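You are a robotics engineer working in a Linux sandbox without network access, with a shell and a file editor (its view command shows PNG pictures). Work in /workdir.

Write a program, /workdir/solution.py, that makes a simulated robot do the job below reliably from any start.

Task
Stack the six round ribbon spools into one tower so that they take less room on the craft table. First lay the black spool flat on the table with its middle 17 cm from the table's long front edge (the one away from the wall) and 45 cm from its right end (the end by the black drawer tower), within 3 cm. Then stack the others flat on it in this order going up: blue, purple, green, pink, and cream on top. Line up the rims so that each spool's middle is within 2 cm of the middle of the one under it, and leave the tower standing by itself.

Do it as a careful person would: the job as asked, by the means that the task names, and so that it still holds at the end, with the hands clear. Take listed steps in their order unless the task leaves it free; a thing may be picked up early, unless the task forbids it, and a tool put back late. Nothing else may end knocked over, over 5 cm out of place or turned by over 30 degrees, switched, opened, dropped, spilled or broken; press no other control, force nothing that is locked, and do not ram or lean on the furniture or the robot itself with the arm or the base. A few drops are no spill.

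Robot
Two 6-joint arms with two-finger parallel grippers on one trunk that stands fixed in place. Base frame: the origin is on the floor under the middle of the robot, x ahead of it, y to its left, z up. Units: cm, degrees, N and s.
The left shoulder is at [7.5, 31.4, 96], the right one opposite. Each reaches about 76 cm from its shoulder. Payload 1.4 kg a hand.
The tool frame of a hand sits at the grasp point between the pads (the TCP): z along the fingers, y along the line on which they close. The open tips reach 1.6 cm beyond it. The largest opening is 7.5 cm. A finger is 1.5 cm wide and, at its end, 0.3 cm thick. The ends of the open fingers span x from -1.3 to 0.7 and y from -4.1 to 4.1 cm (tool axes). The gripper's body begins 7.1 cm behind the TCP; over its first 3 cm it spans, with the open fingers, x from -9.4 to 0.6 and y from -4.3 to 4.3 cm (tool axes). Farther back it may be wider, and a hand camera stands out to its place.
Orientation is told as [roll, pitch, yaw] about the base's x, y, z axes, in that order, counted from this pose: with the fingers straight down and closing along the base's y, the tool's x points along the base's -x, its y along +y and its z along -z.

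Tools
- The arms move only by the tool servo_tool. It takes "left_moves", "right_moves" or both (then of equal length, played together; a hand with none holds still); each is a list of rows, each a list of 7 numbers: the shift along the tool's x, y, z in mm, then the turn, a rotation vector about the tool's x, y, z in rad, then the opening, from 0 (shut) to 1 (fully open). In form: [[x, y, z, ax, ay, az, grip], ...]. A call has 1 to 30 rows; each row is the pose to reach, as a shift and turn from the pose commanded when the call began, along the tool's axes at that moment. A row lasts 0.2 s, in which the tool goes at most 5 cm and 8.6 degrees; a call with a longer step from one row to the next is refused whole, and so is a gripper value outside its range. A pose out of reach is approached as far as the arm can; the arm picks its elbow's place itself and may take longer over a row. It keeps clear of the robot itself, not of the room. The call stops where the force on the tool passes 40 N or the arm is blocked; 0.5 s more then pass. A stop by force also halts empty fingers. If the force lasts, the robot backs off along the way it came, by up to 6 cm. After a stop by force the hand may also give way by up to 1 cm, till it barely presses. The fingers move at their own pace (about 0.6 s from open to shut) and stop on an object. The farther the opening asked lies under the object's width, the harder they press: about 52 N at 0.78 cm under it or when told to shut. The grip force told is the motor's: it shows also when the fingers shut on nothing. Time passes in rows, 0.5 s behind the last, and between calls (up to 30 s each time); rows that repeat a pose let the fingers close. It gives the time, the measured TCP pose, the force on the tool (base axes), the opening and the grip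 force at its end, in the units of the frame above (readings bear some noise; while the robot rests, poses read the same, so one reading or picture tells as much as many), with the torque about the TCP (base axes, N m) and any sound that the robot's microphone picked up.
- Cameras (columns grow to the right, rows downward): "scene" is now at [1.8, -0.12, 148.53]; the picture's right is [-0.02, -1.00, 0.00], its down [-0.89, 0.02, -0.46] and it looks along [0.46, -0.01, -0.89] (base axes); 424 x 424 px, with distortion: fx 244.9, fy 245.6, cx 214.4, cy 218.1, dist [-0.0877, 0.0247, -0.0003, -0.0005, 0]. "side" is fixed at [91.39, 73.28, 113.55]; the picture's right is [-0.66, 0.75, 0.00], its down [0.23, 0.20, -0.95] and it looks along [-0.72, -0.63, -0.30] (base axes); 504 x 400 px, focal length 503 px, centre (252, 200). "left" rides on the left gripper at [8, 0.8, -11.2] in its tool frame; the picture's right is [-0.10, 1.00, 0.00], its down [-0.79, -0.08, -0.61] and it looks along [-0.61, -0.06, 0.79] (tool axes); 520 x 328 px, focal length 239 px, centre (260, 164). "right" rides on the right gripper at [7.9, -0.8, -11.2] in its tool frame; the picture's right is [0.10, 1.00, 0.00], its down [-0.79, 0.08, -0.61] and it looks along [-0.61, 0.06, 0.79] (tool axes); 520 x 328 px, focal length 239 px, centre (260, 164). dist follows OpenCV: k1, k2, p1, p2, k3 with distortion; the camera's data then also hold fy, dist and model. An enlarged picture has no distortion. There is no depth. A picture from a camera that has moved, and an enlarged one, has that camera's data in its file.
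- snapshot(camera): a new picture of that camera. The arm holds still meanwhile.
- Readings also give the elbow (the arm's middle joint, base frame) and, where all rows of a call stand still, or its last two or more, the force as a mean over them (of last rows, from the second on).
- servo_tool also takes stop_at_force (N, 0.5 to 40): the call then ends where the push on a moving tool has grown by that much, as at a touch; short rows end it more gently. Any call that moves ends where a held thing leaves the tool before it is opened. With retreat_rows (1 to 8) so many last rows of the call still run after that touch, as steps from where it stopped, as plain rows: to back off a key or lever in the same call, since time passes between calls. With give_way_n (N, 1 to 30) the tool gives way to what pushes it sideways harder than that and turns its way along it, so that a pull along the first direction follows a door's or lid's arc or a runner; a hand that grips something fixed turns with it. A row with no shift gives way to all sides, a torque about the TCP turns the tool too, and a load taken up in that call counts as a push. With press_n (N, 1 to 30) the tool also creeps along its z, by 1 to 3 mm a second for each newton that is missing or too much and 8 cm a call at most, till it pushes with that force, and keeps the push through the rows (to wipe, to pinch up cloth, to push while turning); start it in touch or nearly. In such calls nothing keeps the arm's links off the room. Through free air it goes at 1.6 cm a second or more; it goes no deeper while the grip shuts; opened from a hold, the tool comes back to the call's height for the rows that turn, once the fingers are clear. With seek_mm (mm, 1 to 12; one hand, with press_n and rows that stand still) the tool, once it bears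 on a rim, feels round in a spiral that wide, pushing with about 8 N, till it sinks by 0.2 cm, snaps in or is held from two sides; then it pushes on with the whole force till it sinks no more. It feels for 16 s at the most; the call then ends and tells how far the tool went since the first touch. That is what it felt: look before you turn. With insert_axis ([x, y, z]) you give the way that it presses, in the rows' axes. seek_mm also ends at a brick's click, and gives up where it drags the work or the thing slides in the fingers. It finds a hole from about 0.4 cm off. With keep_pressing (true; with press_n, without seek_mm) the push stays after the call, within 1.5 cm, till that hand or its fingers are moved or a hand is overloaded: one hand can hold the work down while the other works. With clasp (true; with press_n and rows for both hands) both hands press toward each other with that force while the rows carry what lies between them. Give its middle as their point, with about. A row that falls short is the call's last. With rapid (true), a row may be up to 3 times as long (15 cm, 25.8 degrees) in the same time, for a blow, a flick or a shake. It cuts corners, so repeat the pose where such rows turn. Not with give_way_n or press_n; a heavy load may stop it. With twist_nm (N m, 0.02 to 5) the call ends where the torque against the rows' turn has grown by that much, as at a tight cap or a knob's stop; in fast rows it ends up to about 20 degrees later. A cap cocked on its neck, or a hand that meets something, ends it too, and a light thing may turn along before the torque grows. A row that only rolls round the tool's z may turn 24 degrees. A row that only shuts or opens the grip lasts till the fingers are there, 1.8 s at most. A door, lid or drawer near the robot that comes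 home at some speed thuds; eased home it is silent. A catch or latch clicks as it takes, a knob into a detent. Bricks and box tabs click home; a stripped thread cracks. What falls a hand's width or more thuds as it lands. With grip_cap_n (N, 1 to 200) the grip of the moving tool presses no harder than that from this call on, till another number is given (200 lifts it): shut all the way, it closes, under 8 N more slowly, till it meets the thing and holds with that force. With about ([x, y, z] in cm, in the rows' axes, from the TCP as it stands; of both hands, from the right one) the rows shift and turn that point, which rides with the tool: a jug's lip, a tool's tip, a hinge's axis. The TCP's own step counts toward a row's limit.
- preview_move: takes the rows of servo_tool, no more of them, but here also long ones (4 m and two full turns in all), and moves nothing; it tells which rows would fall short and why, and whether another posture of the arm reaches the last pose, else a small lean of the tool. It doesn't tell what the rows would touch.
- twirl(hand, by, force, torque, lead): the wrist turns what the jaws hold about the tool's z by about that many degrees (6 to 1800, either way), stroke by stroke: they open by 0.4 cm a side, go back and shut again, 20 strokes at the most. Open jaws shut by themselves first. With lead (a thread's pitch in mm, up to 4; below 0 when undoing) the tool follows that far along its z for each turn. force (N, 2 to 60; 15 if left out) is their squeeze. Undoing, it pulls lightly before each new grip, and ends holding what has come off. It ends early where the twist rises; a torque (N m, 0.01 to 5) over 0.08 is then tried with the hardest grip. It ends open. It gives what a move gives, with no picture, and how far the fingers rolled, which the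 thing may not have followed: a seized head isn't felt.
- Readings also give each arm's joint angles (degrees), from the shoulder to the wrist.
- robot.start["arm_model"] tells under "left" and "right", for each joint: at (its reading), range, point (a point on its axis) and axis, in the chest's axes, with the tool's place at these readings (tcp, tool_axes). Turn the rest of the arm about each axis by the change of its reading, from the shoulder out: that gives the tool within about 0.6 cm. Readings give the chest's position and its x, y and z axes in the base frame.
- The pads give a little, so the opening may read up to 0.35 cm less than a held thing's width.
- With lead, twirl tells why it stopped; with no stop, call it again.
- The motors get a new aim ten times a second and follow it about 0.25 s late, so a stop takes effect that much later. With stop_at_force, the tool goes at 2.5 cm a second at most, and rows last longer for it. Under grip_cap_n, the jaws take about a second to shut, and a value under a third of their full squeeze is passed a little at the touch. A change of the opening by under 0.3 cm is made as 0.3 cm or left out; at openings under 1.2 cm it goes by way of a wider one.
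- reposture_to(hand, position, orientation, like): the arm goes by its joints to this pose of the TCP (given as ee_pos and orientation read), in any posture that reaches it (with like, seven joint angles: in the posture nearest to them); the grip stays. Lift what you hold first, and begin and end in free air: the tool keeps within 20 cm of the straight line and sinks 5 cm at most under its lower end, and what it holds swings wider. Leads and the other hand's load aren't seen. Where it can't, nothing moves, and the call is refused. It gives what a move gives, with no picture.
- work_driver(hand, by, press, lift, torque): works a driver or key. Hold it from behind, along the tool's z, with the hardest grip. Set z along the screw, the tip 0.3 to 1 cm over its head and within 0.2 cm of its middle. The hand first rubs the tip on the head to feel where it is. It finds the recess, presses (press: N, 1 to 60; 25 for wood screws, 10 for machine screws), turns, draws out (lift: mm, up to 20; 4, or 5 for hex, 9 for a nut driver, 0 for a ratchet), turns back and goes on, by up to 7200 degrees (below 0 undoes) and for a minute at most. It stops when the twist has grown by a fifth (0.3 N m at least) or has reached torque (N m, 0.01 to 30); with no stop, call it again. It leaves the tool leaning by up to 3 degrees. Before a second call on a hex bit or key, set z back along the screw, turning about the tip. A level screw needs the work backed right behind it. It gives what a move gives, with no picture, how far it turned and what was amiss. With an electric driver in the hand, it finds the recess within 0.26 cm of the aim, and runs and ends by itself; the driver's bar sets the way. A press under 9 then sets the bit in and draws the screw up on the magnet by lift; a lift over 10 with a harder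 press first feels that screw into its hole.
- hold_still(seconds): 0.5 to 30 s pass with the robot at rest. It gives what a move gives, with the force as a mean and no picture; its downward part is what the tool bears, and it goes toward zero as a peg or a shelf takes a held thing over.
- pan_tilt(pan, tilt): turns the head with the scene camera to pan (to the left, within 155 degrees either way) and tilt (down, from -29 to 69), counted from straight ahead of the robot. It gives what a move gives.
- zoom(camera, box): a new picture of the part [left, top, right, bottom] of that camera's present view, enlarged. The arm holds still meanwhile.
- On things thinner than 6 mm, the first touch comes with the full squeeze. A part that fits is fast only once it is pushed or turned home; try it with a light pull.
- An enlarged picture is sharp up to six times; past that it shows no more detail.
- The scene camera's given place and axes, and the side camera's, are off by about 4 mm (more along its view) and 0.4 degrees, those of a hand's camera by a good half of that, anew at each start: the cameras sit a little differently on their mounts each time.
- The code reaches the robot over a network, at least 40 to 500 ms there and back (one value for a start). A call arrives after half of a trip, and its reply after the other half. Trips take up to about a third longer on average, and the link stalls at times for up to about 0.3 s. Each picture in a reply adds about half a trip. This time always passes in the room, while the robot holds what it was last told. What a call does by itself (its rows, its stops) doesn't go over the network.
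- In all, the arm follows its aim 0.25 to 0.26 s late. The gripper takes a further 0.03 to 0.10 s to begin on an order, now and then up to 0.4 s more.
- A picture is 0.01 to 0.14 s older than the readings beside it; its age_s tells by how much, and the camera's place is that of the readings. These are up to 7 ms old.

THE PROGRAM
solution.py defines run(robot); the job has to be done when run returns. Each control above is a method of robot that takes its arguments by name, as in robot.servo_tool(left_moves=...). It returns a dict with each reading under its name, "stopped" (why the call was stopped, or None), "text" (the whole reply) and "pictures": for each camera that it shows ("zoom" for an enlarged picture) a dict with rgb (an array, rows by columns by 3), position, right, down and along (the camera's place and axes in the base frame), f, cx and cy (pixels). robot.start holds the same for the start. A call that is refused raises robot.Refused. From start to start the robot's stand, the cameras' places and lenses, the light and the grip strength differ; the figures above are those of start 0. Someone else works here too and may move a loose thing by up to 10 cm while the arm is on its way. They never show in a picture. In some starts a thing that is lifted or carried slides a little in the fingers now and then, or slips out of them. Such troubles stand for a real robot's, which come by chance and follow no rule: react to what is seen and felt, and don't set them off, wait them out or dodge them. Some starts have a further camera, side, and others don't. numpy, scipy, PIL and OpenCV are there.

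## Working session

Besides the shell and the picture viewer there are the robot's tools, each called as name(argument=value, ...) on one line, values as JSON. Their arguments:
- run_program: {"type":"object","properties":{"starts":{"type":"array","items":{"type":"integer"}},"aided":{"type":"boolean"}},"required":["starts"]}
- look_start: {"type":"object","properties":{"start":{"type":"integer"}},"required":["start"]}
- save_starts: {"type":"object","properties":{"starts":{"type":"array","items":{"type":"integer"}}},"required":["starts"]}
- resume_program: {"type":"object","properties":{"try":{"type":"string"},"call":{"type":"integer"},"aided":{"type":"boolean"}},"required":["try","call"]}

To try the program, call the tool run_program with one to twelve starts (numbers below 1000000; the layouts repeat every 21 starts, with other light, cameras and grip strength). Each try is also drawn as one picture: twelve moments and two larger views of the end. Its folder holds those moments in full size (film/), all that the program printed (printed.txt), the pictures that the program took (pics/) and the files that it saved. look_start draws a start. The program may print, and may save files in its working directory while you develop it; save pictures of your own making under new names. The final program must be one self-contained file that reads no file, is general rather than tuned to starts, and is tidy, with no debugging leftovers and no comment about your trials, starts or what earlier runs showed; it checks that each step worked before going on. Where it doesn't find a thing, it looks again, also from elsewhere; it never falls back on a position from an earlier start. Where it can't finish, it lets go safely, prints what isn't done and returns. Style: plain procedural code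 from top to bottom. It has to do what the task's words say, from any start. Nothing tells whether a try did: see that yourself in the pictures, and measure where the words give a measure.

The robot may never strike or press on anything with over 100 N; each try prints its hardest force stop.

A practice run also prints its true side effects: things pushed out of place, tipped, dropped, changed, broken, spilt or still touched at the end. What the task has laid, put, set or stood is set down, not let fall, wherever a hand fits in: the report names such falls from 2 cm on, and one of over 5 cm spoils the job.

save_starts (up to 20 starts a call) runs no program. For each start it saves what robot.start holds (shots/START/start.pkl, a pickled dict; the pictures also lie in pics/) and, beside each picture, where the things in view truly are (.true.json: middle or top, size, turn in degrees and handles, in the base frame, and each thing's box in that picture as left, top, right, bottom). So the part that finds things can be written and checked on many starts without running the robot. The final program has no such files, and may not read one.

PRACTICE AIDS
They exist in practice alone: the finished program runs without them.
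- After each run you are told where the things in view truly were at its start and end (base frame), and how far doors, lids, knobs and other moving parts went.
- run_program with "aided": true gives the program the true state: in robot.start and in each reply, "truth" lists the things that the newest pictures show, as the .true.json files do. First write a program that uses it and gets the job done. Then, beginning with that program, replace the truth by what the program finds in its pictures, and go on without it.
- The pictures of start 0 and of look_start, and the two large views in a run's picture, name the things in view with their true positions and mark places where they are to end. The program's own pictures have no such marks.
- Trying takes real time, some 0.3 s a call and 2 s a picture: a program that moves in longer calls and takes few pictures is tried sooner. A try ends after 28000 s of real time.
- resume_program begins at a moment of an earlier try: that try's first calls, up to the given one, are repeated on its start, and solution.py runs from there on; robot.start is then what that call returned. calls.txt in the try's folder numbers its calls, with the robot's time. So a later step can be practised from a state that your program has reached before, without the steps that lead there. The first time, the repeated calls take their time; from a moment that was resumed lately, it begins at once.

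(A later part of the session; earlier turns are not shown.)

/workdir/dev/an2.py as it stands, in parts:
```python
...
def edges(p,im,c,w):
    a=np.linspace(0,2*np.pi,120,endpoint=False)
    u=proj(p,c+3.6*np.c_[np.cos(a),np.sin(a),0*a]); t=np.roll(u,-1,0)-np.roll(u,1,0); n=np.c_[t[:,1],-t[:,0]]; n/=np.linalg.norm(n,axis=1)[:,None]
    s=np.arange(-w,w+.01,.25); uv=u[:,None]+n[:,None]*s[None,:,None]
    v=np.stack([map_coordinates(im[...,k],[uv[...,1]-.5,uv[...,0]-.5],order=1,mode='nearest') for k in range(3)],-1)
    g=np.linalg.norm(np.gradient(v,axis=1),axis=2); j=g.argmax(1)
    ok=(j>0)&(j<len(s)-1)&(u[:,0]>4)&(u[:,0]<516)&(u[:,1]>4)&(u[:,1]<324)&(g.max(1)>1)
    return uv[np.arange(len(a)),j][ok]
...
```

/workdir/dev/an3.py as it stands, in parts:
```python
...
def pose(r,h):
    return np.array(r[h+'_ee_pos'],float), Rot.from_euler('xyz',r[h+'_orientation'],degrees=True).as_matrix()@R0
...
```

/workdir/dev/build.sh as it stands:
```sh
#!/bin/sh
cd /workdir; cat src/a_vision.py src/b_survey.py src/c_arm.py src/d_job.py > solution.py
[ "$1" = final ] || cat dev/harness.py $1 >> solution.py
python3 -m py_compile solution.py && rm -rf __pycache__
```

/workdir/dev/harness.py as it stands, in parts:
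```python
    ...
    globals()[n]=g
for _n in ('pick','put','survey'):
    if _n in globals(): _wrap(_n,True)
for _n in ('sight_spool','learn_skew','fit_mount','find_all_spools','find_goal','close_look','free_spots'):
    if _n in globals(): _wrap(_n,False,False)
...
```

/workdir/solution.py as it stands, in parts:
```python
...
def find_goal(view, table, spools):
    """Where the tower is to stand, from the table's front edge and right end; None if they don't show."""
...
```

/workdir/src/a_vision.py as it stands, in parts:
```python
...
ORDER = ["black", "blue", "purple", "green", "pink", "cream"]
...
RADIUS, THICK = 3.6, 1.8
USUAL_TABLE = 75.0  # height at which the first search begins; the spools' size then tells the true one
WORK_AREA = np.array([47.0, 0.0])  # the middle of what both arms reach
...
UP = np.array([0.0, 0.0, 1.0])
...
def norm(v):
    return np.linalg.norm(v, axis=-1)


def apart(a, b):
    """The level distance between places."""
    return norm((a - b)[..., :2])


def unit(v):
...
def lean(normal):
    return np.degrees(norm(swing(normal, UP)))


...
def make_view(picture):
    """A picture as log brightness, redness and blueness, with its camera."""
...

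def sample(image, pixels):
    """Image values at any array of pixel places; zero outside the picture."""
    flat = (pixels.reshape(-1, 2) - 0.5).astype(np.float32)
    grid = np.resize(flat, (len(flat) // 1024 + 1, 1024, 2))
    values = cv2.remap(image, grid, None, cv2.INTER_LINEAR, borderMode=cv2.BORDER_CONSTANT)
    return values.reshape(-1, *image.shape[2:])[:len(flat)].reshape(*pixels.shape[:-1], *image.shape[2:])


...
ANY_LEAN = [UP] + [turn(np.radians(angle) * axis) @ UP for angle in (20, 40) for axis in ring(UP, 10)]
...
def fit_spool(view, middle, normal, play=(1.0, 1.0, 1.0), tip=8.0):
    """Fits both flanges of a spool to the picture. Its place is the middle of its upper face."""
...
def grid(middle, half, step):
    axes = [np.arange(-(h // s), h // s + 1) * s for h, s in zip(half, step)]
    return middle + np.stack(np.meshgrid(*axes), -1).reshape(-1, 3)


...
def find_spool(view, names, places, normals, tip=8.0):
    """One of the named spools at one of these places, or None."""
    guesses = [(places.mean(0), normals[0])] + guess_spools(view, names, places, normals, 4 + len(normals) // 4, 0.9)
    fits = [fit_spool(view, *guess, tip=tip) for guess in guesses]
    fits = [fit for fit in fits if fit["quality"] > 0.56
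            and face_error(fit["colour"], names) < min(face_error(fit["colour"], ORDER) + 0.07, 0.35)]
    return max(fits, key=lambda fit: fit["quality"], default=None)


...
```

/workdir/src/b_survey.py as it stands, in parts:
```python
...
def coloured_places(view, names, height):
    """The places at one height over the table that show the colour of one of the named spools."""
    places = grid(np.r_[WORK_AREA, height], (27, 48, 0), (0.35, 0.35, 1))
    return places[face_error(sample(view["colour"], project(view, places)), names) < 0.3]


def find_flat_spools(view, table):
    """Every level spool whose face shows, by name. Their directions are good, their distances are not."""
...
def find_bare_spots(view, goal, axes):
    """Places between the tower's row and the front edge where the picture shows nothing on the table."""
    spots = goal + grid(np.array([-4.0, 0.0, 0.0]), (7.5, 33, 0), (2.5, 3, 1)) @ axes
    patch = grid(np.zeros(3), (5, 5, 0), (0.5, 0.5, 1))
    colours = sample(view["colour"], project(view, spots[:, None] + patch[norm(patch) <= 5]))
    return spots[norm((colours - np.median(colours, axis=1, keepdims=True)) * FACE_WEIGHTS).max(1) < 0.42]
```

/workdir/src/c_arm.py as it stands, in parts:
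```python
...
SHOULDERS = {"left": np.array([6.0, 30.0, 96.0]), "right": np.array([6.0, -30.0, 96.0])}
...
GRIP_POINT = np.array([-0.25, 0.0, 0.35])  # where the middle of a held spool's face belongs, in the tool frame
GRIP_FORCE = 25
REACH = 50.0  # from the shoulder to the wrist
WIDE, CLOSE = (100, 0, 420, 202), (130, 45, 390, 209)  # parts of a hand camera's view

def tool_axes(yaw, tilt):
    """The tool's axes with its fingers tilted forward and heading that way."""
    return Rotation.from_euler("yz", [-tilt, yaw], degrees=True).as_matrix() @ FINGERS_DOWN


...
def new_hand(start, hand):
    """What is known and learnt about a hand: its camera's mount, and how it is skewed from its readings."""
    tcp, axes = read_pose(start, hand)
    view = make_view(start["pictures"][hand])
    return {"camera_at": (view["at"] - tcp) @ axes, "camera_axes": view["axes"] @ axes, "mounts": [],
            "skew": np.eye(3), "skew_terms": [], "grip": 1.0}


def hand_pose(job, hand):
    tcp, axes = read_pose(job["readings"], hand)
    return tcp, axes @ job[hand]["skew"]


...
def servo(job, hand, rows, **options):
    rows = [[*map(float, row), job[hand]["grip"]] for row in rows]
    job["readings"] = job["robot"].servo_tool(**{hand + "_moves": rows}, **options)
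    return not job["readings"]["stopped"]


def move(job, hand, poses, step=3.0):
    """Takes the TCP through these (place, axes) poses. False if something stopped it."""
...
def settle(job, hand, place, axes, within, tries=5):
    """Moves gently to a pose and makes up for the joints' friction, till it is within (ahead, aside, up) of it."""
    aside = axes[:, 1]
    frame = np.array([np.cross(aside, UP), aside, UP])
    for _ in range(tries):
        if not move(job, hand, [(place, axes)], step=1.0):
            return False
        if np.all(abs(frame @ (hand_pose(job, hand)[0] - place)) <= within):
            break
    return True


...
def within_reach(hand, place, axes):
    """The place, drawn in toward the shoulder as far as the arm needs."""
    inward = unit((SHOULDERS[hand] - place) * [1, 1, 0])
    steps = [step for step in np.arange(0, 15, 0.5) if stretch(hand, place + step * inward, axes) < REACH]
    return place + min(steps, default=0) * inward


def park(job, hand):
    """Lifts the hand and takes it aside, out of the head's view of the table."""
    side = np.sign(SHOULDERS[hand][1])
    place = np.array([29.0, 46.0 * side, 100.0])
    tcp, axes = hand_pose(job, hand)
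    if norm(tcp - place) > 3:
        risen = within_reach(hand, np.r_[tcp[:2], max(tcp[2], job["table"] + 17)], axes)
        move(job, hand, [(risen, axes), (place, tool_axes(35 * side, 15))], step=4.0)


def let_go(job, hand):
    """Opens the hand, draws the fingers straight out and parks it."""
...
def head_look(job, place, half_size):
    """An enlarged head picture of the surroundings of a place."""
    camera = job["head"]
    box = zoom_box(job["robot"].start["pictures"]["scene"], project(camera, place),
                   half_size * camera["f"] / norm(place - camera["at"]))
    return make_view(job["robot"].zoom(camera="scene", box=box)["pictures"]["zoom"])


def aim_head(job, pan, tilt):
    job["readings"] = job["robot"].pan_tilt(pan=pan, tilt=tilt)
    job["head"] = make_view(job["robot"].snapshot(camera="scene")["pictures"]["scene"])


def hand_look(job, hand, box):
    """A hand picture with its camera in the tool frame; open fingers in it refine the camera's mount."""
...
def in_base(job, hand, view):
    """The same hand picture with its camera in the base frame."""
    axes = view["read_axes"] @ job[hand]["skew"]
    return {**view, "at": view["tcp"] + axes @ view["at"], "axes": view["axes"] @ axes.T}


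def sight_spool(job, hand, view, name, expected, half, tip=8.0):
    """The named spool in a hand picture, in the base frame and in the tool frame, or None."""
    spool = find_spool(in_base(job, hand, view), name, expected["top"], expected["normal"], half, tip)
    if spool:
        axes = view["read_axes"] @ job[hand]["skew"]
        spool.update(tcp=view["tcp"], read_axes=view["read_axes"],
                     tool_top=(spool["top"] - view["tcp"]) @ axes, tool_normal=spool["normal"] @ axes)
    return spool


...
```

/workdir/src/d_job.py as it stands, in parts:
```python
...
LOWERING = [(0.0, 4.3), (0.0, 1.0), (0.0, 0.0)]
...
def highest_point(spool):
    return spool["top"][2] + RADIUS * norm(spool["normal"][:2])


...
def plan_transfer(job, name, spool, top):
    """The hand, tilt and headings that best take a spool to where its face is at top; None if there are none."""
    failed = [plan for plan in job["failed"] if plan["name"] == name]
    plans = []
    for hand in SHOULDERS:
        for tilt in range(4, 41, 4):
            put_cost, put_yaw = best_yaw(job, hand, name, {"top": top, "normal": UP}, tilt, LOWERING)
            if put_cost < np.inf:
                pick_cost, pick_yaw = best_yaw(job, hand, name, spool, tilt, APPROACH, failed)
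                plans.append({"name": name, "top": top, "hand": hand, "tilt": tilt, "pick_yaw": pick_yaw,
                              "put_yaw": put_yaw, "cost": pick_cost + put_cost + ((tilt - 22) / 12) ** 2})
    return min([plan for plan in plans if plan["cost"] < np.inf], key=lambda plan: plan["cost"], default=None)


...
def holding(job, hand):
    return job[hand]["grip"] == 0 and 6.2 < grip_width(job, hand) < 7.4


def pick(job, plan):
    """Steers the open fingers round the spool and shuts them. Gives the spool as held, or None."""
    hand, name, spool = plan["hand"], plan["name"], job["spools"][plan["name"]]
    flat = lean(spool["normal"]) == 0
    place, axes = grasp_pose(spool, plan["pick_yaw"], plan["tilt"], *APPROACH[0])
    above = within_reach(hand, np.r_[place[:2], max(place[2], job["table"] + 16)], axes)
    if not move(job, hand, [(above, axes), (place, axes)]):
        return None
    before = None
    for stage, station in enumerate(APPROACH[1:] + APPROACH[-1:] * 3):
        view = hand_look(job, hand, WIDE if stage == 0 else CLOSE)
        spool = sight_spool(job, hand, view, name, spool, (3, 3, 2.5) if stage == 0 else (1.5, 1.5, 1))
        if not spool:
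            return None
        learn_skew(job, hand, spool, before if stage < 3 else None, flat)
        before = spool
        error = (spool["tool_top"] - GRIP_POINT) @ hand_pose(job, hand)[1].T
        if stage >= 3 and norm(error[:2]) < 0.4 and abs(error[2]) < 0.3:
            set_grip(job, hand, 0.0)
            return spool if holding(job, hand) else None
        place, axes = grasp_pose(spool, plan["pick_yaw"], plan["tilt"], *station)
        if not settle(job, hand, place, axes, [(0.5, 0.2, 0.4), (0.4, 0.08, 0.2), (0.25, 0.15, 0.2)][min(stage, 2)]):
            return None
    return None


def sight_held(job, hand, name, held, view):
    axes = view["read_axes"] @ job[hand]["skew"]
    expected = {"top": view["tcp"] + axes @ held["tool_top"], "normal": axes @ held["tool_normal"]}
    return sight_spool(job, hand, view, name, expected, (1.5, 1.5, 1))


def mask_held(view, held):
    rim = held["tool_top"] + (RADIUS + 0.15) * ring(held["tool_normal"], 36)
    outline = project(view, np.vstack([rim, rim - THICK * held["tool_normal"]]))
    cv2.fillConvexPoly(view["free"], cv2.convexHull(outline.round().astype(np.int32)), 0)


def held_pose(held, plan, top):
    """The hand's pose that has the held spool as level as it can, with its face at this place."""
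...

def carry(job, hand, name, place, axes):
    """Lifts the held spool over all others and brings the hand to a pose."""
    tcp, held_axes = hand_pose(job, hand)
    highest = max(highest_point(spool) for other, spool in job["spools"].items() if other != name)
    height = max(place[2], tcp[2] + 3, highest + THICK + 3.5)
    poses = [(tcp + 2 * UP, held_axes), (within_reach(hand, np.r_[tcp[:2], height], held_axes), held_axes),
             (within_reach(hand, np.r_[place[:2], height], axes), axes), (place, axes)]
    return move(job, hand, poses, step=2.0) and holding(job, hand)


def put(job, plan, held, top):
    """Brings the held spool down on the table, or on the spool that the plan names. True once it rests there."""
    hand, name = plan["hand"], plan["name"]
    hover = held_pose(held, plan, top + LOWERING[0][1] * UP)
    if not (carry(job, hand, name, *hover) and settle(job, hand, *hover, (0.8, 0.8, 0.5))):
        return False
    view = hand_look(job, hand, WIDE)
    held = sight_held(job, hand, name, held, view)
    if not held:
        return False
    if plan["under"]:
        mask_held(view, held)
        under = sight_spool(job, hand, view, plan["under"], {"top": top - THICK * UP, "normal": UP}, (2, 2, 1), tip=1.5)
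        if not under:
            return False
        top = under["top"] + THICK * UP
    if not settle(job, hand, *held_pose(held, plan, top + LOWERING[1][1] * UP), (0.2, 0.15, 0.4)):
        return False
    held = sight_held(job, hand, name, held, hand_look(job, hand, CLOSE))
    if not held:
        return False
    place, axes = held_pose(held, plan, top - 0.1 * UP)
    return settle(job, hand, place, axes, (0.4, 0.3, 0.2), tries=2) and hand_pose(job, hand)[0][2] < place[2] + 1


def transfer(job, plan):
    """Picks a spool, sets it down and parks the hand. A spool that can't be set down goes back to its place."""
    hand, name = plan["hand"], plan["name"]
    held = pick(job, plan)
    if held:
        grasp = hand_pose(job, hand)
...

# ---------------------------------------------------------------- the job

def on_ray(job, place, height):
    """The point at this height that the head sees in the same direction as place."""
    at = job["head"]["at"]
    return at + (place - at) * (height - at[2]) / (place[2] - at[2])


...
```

View /workdir/dev/m.png

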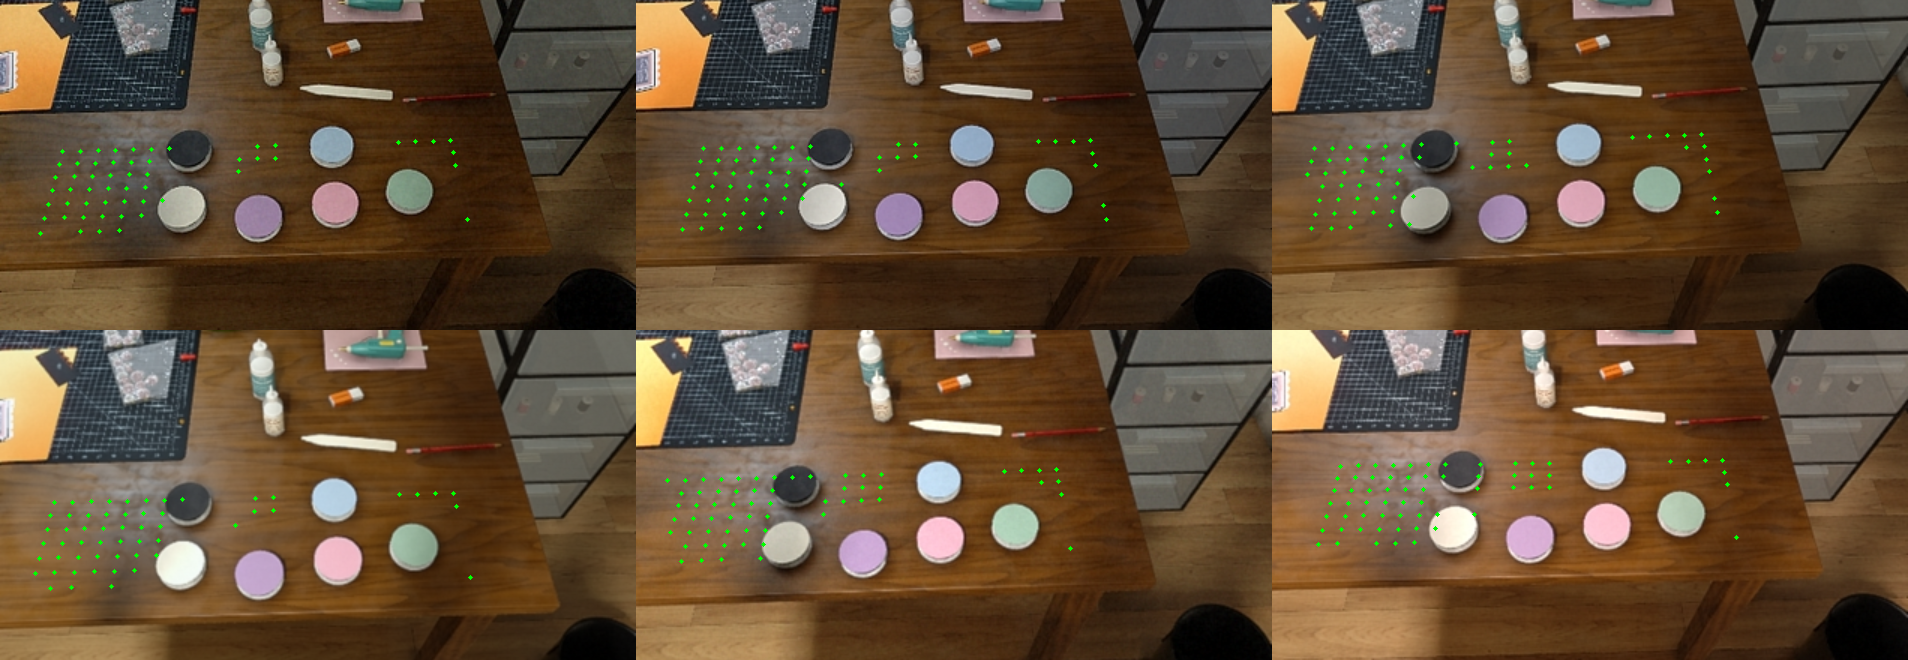

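```bash
cd /workdir; cp solution.py dev/solution_old_harness.py; cp -r src dev/src_v1
python3 - <<'E'
import re
p='src/a_vision.py'; s=open(p).read()
s=s.replace('''    """One of the named spools at one of these places, or None."""
''','''    """One of the named spools at one of these places, or None."""
    if len(places) == 0:
        return None
''')
s=s.replace('''def sample(image, pixels):''','''def on_ray(view, place, height):
    """The point at this height that the camera sees in the same direction as place."""
    return view["at"] + (place - view["at"]) * (height - view["at"][2]) / (place[2] - view["at"][2])


def sample(image, pixels):''')
open(p,'w').write(s)

p='src/c_arm.py'; s=open(p).read()
s=s.replace('''    job["readings"] = job["robot"].servo_tool(**{hand + "_moves": rows}, **options)
    return not''','''    try:
        job["readings"] = job["robot"].servo_tool(**{hand + "_moves": rows}, **options)
    except job["robot"].Refused:
        return False
    return not''')
s=s.replace('''    """Moves gently to a pose and makes up for the joints' friction, till it is within (ahead, aside, up) of it."""
''','''    """Moves gently to a pose and makes up for the joints' friction, till it is within (ahead, aside, up) of it.

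    False if something stops the hand or bears it up on the way."""
''')
s=s.replace('''        if np.all(abs(frame @ (hand_pose(job, hand)[0] - place)) <= within):
            break
''','''        error = frame @ (hand_pose(job, hand)[0] - place)
        if np.all(abs(error) <= within):
            break
        if error[2] > 0.4 and job["readings"][hand + "_contact_force"][2] > TOUCH_FORCE:
            return False
''')
s=s.replace('''GRIP_FORCE = 25
''','''GRIP_FORCE = 25
TOUCH_FORCE = 6.0  # an upward force beyond what the joints' friction shows
''')
s=s.replace('''    tcp, axes = hand_pose(job, hand)
    if norm(tcp - place) > 3:
        risen = within_reach(hand, np.r_[tcp[:2], max(tcp[2], job["table"] + 17)], axes)
        move(job, hand, [(risen, axes), (place, tool_axes(35 * side, 15))], step=4.0)
''','''    for _ in range(3):
        tcp, axes = hand_pose(job, hand)
        risen = within_reach(hand, np.r_[tcp[:2], max(tcp[2], job["table"] + 17)], axes)
        if norm(tcp - place) < 3 or move(job, hand, [(risen, axes), (place, tool_axes(35 * side, 15))], step=4.0):
            return
''')
s=s.replace('''def aim_head(job, pan, tilt):
    job["readings"] = job["robot"].pan_tilt(pan=pan, tilt=tilt)
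    job["head"] = make_view(job["robot"].snapshot(camera="scene")["pictures"]["scene"])
''','''def look_over_table(job, aim):
    """A head picture of the whole working area, taken at this pan and tilt."""
    if job["aim"] != aim:
        job["readings"] = job["robot"].pan_tilt(pan=aim[0], tilt=aim[1])
        job["aim"], job["head"] = aim, make_view(job["robot"].snapshot(camera="scene")["pictures"]["scene"])
    return head_look(job, np.r_[WORK_AREA, job["table"]], 50)
''')
s=s.replace('''    spool = find_spool(in_base(job, hand, view), name, expected["top"], expected["normal"], half, tip)
''','''    places = grid(expected["top"], half, (0.3, 0.3, 0.5))
    spool = find_spool(in_base(job, hand, view), [name], places, [expected["normal"]], tip)
''')
open(p,'w').write(s)

p='src/d_job.py'; s=open(p).read()
s=s.replace('''def apart(a, b):
    return norm((a - b)[..., :2])


''','')
s=s[:s.index('def carry(')]
s=s.replace('''    flat = lean(spool["normal"]) == 0
''','''    flat = spool["flat"]
''')
s=s.replace('''plans.append({"name": name, "top": top, "hand": hand, "tilt": tilt, "pick_yaw": pick_yaw,
                              "put_yaw": put_yaw, "cost"''','''plans.append({"name": name, "top": top, "hand": hand, "tilt": tilt, "pick_yaw": pick_yaw,
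                              "put_yaw": put_yaw, "cost"''')
s+='''def carry(job, hand, name, place, axes):
    """Lifts the held spool over all others and brings the hand to a pose."""
    tcp, held_axes = hand_pose(job, hand)
    highest = max([job["table"]] + [highest_point(spool) for other, spool in job["spools"].items() if other != name])
    height = max(place[2], tcp[2] + 3, highest + THICK + 3.5)
    poses = [(within_reach(hand, np.r_[tcp[:2], height], held_axes), held_axes),
             (within_reach(hand, np.r_[place[:2], height], axes), axes), (place, axes)]
    lifted = settle(job, hand, tcp + 3 * UP, held_axes, (1.5, 1.5, 1.0), tries=3) and holding(job, hand)
    return lifted and move(job, hand, poses, step=2.0) and holding(job, hand)


def place_taken(view, name, top):
    """Whether a hand picture shows another spool where this one is to lie."""
    places = grid(top, (2 * RADIUS + 1, 2 * RADIUS + 1, 0.6), (0.4, 0.4, 0.6))
    others = [other for other in ORDER if other != name]
    spool = find_spool(view, others, places[apart(places, top) < 2 * RADIUS + 0.8], [UP], tip=3.0)
    return bool(spool) and apart(spool["top"], top) < 2 * RADIUS + 0.8


def put(job, plan, held, top):
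    """Brings the held spool down on the table, or on the spool that the plan names. True once it rests there."""
    hand, name = plan["hand"], plan["name"]
    hover = held_pose(held, plan, top + LOWERING[0][1] * UP)
    if not (carry(job, hand, name, *hover) and settle(job, hand, *hover, (0.8, 0.8, 0.5))):
        return False
    view = hand_look(job, hand, WIDE)
    held = sight_held(job, hand, name, held, view)
    if not held:
        return False
    mask_held(view, held)
    if plan["under"]:
        under = sight_spool(job, hand, view, plan["under"], {"top": top - THICK * UP, "normal": UP}, (3, 3, 1), tip=1.5)
        if not under:
            return False
        top = under["top"] + THICK * UP
    elif place_taken(in_base(job, hand, view), name, top):
        return False
    if not settle(job, hand, *held_pose(held, plan, top + LOWERING[1][1] * UP), (0.2, 0.15, 0.4)):
        return False
    held = sight_held(job, hand, name, held, hand_look(job, hand, CLOSE))
    if not held:
        return False
    place, axes = held_pose(held, plan, top - 0.1 * UP)
    settle(job, hand, place, axes, (0.4, 0.3, 0.2), tries=2)
    return hand_pose(job, hand)[0][2] < place[2] + 0.8


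def transfer(job, plan):
    """Picks a spool, sets it down and parks the hand. A spool that can't be set down goes back to its place."""
    hand, name = plan["hand"], plan["name"]
    expected = job["spools"][name]["top"]
    held = pick(job, plan)
    if held:
        grasp = hand_pose(job, hand)
        head_to_hand = np.clip(held["top"] - expected, [-2, -2, -np.inf], [2, 2, np.inf])
        if put(job, plan, held, plan["top"] + head_to_hand):
            expected = plan["top"]
        elif holding(job, hand):
            carry(job, hand, name, grasp[0] + 2 * UP, grasp[1])
            settle(job, hand, *grasp, (0.4, 0.3, 0.3), tries=3)
    if expected is not plan["top"]:
        job["failed"].append(plan)
    let_go(job, hand)
    job["spools"][name] = {"top": expected, "normal": UP, "flat": False}
'''
open(p,'w').write(s)

open('src/e_run.py','w').write('''

# ---------------------------------------------------------------- keeping track of the spools

HEAD_AIMS = [(-2, 58), (18, 52), (-22, 52), (-2, 68)]


def missing(job):
    return [name for name in ORDER if name not in job["spools"]]


def covered(job, spool, within):
    """Whether another spool rests on this one, with its middle within that distance."""
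    return any(apart(other["top"], spool["top"]) < within and 0.3 < other["top"][2] - spool["top"][2] < 1.5 * THICK
               for other in job["spools"].values())


def close_look(job, name, place):
    """The named spool in an enlarged head picture toward a place, at any height and lean, or None."""
    view = head_look(job, place, 13)
    heights = job["table"] + np.arange(-1, 14, 1.5)
    places = np.vstack([grid(on_ray(view, place, height), (1.3, 1.3, 0), (0.4, 0.4, 1)) for height in heights])
    spool = find_spool(view, [name], places, ANY_LEAN)
    for _ in range(2 if spool else 0):
        spool = fit_spool(view, spool["top"], spool["normal"], (3, 3, 3))
    return spool


def levelled(job, spool):
    """The spool's record. One that lies flat is a whole number of layers over the table."""
    if lean(spool["normal"]) > 5:
        return {"top": spool["top"], "normal": spool["normal"], "flat": False}
    layers = max(round((spool["top"][2] - job["table"]) / THICK), 1)
    return {"top": on_ray(job["head"], spool["top"], job["table"] + layers * THICK), "normal": UP, "flat": True}


def measure_table(job):
    """Finds the table's height from the size of the spools on it, and the tower's place from its edges."""
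    for aim in HEAD_AIMS:
        view = look_over_table(job, aim)
        spools = {name: close_look(job, name, rough["top"]) for name, rough in find_flat_spools(view, USUAL_TABLE).items()}
        spools = {name: spool for name, spool in spools.items() if spool}
        if len(spools) >= 3:
            job["table"] = np.median([spool["top"][2] for spool in spools.values()]) - THICK
            job["spools"] = {name: levelled(job, spool) for name, spool in spools.items()}
            job["goal"], job["table_axes"] = find_goal(view, job["table"], job["spools"])
            if job["goal"] is not None:
                return True
    return False


def search_by_head(job, view, name, rough, last):
    """A spool's record from a head picture, given its rough find in it and its last record. None if it isn't found."""
    if last and last["flat"]:
        unmoved = rough and norm(on_ray(view, rough["top"], last["top"][2]) - last["top"]) < 0.5
        if unmoved or covered(job, last, RADIUS):
            return last
    for hint in filter(None, (rough, last)):
        if spool := close_look(job, name, hint["top"]):
            return levelled(job, spool)
    if last and covered(job, last, 2 * RADIUS):
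        return last
    leaning = find_spool(view, [name], coloured_places(view, [name], job["table"] + 1.5 * THICK), ANY_LEAN)
    spool = leaning and close_look(job, name, leaning["top"])
    return spool and levelled(job, spool)


def search_by_hand(job, hand):
    """Looks across the table from one side for the spools that are missing."""
    side = np.sign(SHOULDERS[hand][1])
    axes = tool_axes(-55 * side, 0)
    move(job, hand, [(within_reach(hand, job["goal"] + [-5, 25 * side, 20], axes), axes)])
    view = in_base(job, hand, hand_look(job, hand, WIDE))
    height = job["table"] + THICK
    for name in missing(job):
        if spool := find_spool(view, [name], coloured_places(view, [name], height), ANY_LEAN):
            job["spools"][name] = {"top": on_ray(view, spool["top"], height), "normal": spool["normal"], "flat": False}
    park(job, hand)


def survey(job):
    """Finds all spools anew, upper ones first: with the head from several aims, then with the hands."""
    last, job["spools"] = job["spools"], {}
    names = sorted(ORDER, key=lambda name: (last[name]["flat"], -last[name]["top"][2]) if name in last else (False, 0))
    for aim in HEAD_AIMS:
        view = look_over_table(job, aim)
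        rough = find_flat_spools(view, job["table"])
        if aim == HEAD_AIMS[0]:
            job["bare"] = find_bare_spots(view, job["goal"], job["table_axes"])
        for name in sorted(missing(job), key=names.index):
            if spool := search_by_head(job, view, name, rough.get(name), last.get(name)):
                job["spools"][name] = spool
        if not missing(job):
            return
    for hand in SHOULDERS:
        if missing(job):
            search_by_hand(job, hand)


# ---------------------------------------------------------------- the job

def tower_tops(job):
    """The table's place for the tower, and the faces of the spools that lie on it as they should."""
    tops = [job["goal"]]
    for name in ORDER:
        spool = job["spools"].get(name)
        if not spool or not spool["flat"] or norm(spool["top"] - tops[-1] - THICK * UP) > 1.2:
            break
        tops.append(spool["top"])
    return tops


def plan_aside(job, name):
    """The best transfer of a spool to a free spot from which it can reach the tower later, or None."""
    spool, plans = job["spools"][name], []
    for spot in sorted(job["bare"] + THICK * UP, key=lambda spot: apart(spot, job["goal"])):
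        room = min(apart(spot, other["top"]) for other in job["spools"].values())
        if len(plans) < 6 and room > 10.5 and apart(spot, job["goal"]) > 13:
            there = plan_transfer(job, name, spool, spot)
            onward = there and plan_transfer(job, name, {"top": spot, "normal": UP}, job["goal"] + len(ORDER) * THICK * UP)
            if onward:
                plans.append({**there, "under": None, "cost": there["cost"] + onward["cost"]})
    return min(plans, key=lambda plan: plan["cost"], default=None)


def clear_away(job, names):
    """A plan that sets aside the first of these spools that can be taken, or None."""
    plans = (plan_aside(job, name) for name in names if not covered(job, job["spools"][name], 2 * RADIUS))
    return next(filter(None, plans), None)


def next_step(job):
    """The transfer to make next: what is in the way goes aside, then the next spool goes on the tower."""
    tops = tower_tops(job)
    count = len(tops) - 1
    name = ORDER[count]
    loose = {other: job["spools"][other] for other in ORDER[count:] if other in job["spools"]}
    distance = {other: apart(spool["top"], tops[-1]) for other, spool in loose.items()}
    in_the_way = [other for other in loose if distance[other] < 9.5 or highest_point(loose[other]) > job["table"] + 1.5 * THICK]
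    on_the_place = [other for other in loose if distance[other] < 2 * RADIUS - 0.4 and (count or other != name)]
    if on_the_place or set(in_the_way) - {name}:
        plan = clear_away(job, sorted(in_the_way, key=lambda other: (-highest_point(loose[other]), other == name)))
        if plan or on_the_place:
            return plan
    if name not in loose:
        return None
    if plan := plan_transfer(job, name, loose[name], tops[-1] + THICK * UP):
        return {**plan, "under": ORDER[count - 1] if count else None}
    gap = {other: apart(spool["top"], loose[name]["top"]) for other, spool in loose.items()}
    return clear_away(job, sorted((other for other in loose if gap[other] < 12), key=gap.get))


def run(robot):
    job = {"robot": robot, "readings": robot.start, "aim": None, "table": USUAL_TABLE, "spools": {}, "failed": []}
    for hand in SHOULDERS:
        job[hand] = new_hand(robot.start, hand)
        park(job, hand)
    if not measure_table(job):
        print("Nothing is stacked: the spools or the table's edges were not found.")
        return
    survey(job)
    for _ in range(MOST_TRANSFERS):
        plan = len(tower_tops(job)) <= len(ORDER) and next_step(job)
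        if not plan:
            break
        transfer(job, plan)
        survey(job)
    left_over = ORDER[len(tower_tops(job)) - 1:]
    print("Not stacked: " + ", ".join(left_over) if left_over else "The tower stands.")
''')
s=open('src/e_run.py').read()
s=s.replace('''# ---------------------------------------------------------------- the job

''','''# ---------------------------------------------------------------- the job

MOST_TRANSFERS = 30


''')
open('src/e_run.py','w').write(s)

p='dev/harness.py'; s=open(p).read()
s=s.replace("'find_all_spools','find_goal','close_look','free_spots'","'find_flat_spools','find_goal','close_look','place_taken','plan_aside'")
s=s.replace("for _n in ('pick','put','survey'):","for _n in ('pick','put','survey','search_by_hand','measure_table'):")
open(p,'w').write(s)
p='dev/build.sh'; s=open(p).read()
s=s.replace('src/d_job.py >','src/d_job.py src/e_run.py >'); open(p,'w').write(s)
E
dev/build.sh; python3 -m pyflakes solution.py 2>/dev/null | head; cat dev/sum.py; grep -n "face_error" solution.py
```

```text
import sys,re,glob,ast
import numpy as np
N="black blue purple green pink cream".split()
for d in sorted(sum([glob.glob(a) for a in sys.argv[1:]],[])):
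    L=open(d+'/trace.txt').read().split('\n'); out=[]; call=0; cur=''
    for l in L:
        m=re.match(r'  #(\d+)',l)
        if m: call=int(m.group(1))
        if l.startswith(' next_step'):
            m=re.search(r'name:(\w+), top:(\[.*?\]), hand:(\w+), tilt:(\d+).*under:(\w+)',l)
            cur=f"{m.group(1)}/{m.group(3)[0]}{m.group(4)}>{m.group(5)}@{call}" if m else f'END@{call}'
            out.append(cur)
        elif l.startswith('<pick = None'): out.append(f'PICKFAIL@{call}')
        elif l.startswith('<put = False'): out.append(f'PUTFAIL@{call}')
        elif re.match(r'  #\d+ [\d.]+ [lr] ',l):
            t=re.search(r'q4=[\d.]+ (.*)',l).group(1).strip()
            if t: out.append(f'[{call}:{t[:90]}]')
        elif l.startswith('Traceback'): out.append('CRASH '+L[-2])
    print(d.split('/')[-1],' '.join(out))
143:def face_error(colour, names):
156:    return (rim * seen).sum(1) / np.maximum(seen.sum(1), 12) - 2 * np.maximum(face_error(face, names) - 0.2, 0)
212:            and face_error(fit["colour"], names) < min(face_error(fit["colour"], ORDER) + 0.07, 0.35)]
256:    return places[face_error(sample(view["colour"], project(view, places)), names) < 0.3]
268:    errors = np.array([[face_error(fit["colour"], [name]) + 0.3 * (1 - fit["quality"]) for name in ORDER] for fit in found])
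```

run_program(starts=[8,18,19,20,21,22], aided=true)

```text
start 8: the program ran to its end; ended at 188 s after 157 calls; force stops 0; side effects: none; picture: runs/011_start8/film.png
truly, at the start (base frame, cm): ribbon spool middle [52.0, 19.0, 75.9], turned -90.0 degrees; craft table front strip top [46.5, 50.0, 75.0], turned -90.0 degrees; ribbon spool middle [52.0, -5.0, 75.9], turned -90.0 degrees; ribbon spool middle [39.0, 7.0, 75.9], turned -90.0 degrees; ribbon spool middle [43.0, -17.0, 75.9], turned -90.0 degrees; ribbon spool middle [41.0, -5.0, 75.9], turned -90.0 degrees; ribbon spool middle [41.0, 19.0, 75.9], turned -90.0 degrees; bone folder middle [64.5, -8.3, 75.2], turned 82.0 degrees; pencil middle [62.5, -27.0, 75.4], turned -87.0 degrees; paper glue bottle middle [68.0, 5.0, 80.6], turned 80.0 degrees
truly, at the end (base frame, cm): ribbon spool middle [49.7, 7.4, 75.9], turned -107.0 degrees; craft table front strip top [46.5, 50.0, 75.0], turned -90.0 degrees; ribbon spool middle [49.7, 7.5, 77.7], turned -80.0 degrees; ribbon spool middle [49.7, 7.4, 79.5], turned -82.0 degrees; ribbon spool middle [49.8, 7.6, 81.3], turned -69.0 degrees; ribbon spool middle [49.7, 7.7, 83.1], turned -72.0 degrees; ribbon spool middle [49.6, 7.7, 84.9], turned -109.0 degrees
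The tower stands.

start 18: the program ran to its end; ended at 205 s after 165 calls; force stops 0; side effects: none; picture: runs/011_start18/film.png
truly, at the start (base frame, cm): ribbon spool middle [52.0, 19.0, 75.9], turned -90.0 degrees; craft table front strip top [46.5, 50.0, 75.0], turned -90.0 degrees; ribbon spool middle [52.0, -5.0, 75.9], turned -90.0 degrees; ribbon spool middle [39.0, 7.0, 75.9], turned -90.0 degrees; ribbon spool middle [43.0, -17.0, 75.9], turned -90.0 degrees; ribbon spool middle [41.0, -5.0, 75.9], turned -90.0 degrees; ribbon spool middle [41.0, 19.0, 75.9], turned -90.0 degrees
truly, at the end (base frame, cm): ribbon spool middle [49.4, 6.5, 75.9], turned -105.0 degrees; craft table front strip top [46.5, 50.0, 75.0], turned -90.0 degrees; ribbon spool middle [49.5, 6.7, 77.7], turned -82.0 degrees; ribbon spool middle [49.6, 7.0, 79.5], turned -84.0 degrees; ribbon spool middle [49.6, 7.2, 81.3], turned -69.0 degrees; ribbon spool middle [49.8, 7.4, 83.1], turned -73.0 degrees; ribbon spool middle [49.7, 7.3, 84.9], turned -100.0 degrees
The tower stands.

start 19: the program ran to its end; ended at 217 s after 157 calls; force stops 0; side effects: none; picture: runs/011_start19/film.png
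truly, at the start (base frame, cm): ribbon spool middle [52.0, 19.0, 75.9], turned -90.0 degrees; craft table front strip top [46.5, 50.0, 75.0], turned -90.0 degrees; ribbon spool middle [52.0, -5.0, 75.9], turned -90.0 degrees; ribbon spool middle [39.0, 7.0, 75.9], turned -90.0 degrees; ribbon spool middle [43.0, -17.0, 75.9], turned -90.0 degrees; ribbon spool middle [41.0, -5.0, 75.9], turned -90.0 degrees; ribbon spool middle [41.0, 19.0, 75.9], turned -90.0 degrees; pencil middle [62.5, -27.0, 75.4], turned -87.0 degrees; bone folder middle [64.5, -8.3, 75.2], turned 82.0 degrees; paper glue bottle middle [68.0, 5.0, 80.6], turned 80.0 degrees; rose picture panel middle [70.1, 60.0, 75.3], turned -165.0 degrees; eraser middle [75.0, -8.5, 75.6], turned -70.0 degrees
truly, at the end (base frame, cm): ribbon spool middle [50.1, 8.0, 75.9], turned -97.0 degrees; craft table front strip top [46.5, 50.0, 75.0], turned -90.0 degrees; ribbon spool middle [49.9, 8.2, 77.7], turned -80.0 degrees; ribbon spool middle [49.9, 8.4, 79.5], turned -82.0 degrees; ribbon spool middle [49.9, 8.7, 81.3], turned -67.0 degrees; ribbon spool middle [49.9, 8.8, 83.1], turned -72.0 degrees; ribbon spool middle [49.7, 8.8, 84.9], turned -98.0 degrees
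truly, parts that move: glue gun switch slides from 0 (shut) to 7 (open) mm: 0 at the start, 0 to 0 on the way, 0 at the end
The tower stands.

start 20: the program ran to its end; ended at 209 s after 156 calls; force stops 0; side effects: none; picture: runs/011_start20/film.png
truly, at the start (base frame, cm): ribbon spool middle [52.0, 19.0, 75.9], turned -90.0 degrees; craft table front strip top [46.5, 50.0, 75.0], turned -90.0 degrees; ribbon spool middle [52.0, -5.0, 75.9], turned -90.0 degrees; ribbon spool middle [39.0, 7.0, 75.9], turned -90.0 degrees; ribbon spool middle [43.0, -17.0, 75.9], turned -90.0 degrees; ribbon spool middle [41.0, -5.0, 75.9], turned -90.0 degrees; ribbon spool middle [41.0, 19.0, 75.9], turned -90.0 degrees; pencil middle [62.5, -27.0, 75.4], turned -87.0 degrees; bone folder middle [64.5, -8.3, 75.2], turned 82.0 degrees
truly, at the end (base frame, cm): ribbon spool middle [49.7, 7.0, 75.9], turned -104.0 degrees; craft table front strip top [46.5, 50.0, 75.0], turned -90.0 degrees; ribbon spool middle [49.7, 7.2, 77.7], turned -81.0 degrees; ribbon spool middle [49.8, 7.3, 79.5], turned -83.0 degrees; ribbon spool middle [49.9, 7.4, 81.3], turned -68.0 degrees; ribbon spool middle [49.9, 7.5, 83.1], turned -72.0 degrees; ribbon spool middle [49.8, 7.5, 84.9], turned -100.0 degrees
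truly, parts that move: glue gun switch slides from 0 (shut) to 7 (open) mm: 0 at the start, 0 to 0 on the way, 0 at the end
The tower stands.

start 21: the program ran to its end; ended at 535 s after 332 calls; force stops 0; side effects: none; picture: runs/011_start21/film.png
truly, at the start (base frame, cm): ribbon spool middle [52.0, 24.0, 75.9], turned -90.0 degrees; craft table front strip top [46.5, 55.0, 75.0], turned -90.0 degrees; ribbon spool middle [52.0, 0.0, 75.9], turned -90.0 degrees; ribbon spool middle [39.0, 12.0, 75.9], turned -90.0 degrees; ribbon spool middle [43.0, -12.0, 75.9], turned -90.0 degrees; ribbon spool middle [41.0, 0.0, 75.9], turned -90.0 degrees; ribbon spool middle [41.0, 24.0, 75.9], turned -90.0 degrees; bone folder middle [64.5, -3.3, 75.2], turned 82.0 degrees; pencil middle [62.5, -22.0, 75.4], turned -87.0 degrees; paper glue bottle middle [68.0, 10.0, 80.6], turned 80.0 degrees
truly, at the end (base frame, cm): ribbon spool middle [49.3, 12.4, 75.9], turned -105.0 degrees; craft table front strip top [46.5, 55.0, 75.0], turned -90.0 degrees; ribbon spool middle [49.6, 12.4, 77.7], turned -79.0 degrees; ribbon spool middle [49.6, 12.5, 79.5], turned -83.0 degrees; ribbon spool middle [43.0, -12.0, 75.9], turned -90.0 degrees; ribbon spool middle [41.0, 0.0, 75.9], turned -90.0 degrees; ribbon spool middle [41.0, 24.0, 75.9], turned -90.0 degrees
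Not stacked: green, pink, cream

start 22: the program ran to its end; ended at 209 s after 161 calls; force stops 0; side effects: none; picture: runs/011_start22/film.png
truly, at the start (base frame, cm): ribbon spool middle [47.0, 19.0, 75.9], turned -90.0 degrees; craft table front strip top [41.5, 50.0, 75.0], turned -90.0 degrees; ribbon spool middle [47.0, -5.0, 75.9], turned -90.0 degrees; ribbon spool middle [34.0, 7.0, 75.9], turned -90.0 degrees; ribbon spool middle [38.0, -17.0, 75.9], turned -90.0 degrees; ribbon spool middle [36.0, -5.0, 75.9], turned -90.0 degrees; ribbon spool middle [36.0, 19.0, 75.9], turned -90.0 degrees; paper glue bottle middle [63.0, 5.0, 80.6], turned 80.0 degrees; bone folder middle [59.5, -8.3, 75.2], turned 82.0 degrees; pencil middle [57.5, -27.0, 75.4], turned -87.0 degrees; tacky glue bottle middle [72.0, 7.0, 81.5], turned 85.0 degrees; small pale pink paper rose middle [71.6, 29.9, 75.9], turned 89.0 degrees; ivory paper rosebud middle [70.6, 32.4, 75.7], turned -12.0 degrees; small pale pink paper rose middle [72.8, 32.8, 75.9], turned -120.0 degrees
truly, at the end (base frame, cm): ribbon spool middle [45.1, 7.2, 75.9], turned -105.0 degrees; craft table front strip top [41.5, 50.0, 75.0], turned -90.0 degrees; ribbon spool middle [45.2, 7.3, 77.7], turned -80.0 degrees; ribbon spool middle [45.1, 7.4, 79.5], turned -81.0 degrees; ribbon spool middle [45.1, 7.7, 81.3], turned -66.0 degrees; ribbon spool middle [45.0, 7.9, 83.1], turned -71.0 degrees; ribbon spool middle [44.8, 7.8, 84.9], turned -100.0 degrees; pencil middle [57.5, -27.0, 75.4], turned -87.0 degrees
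The tower stands.
```

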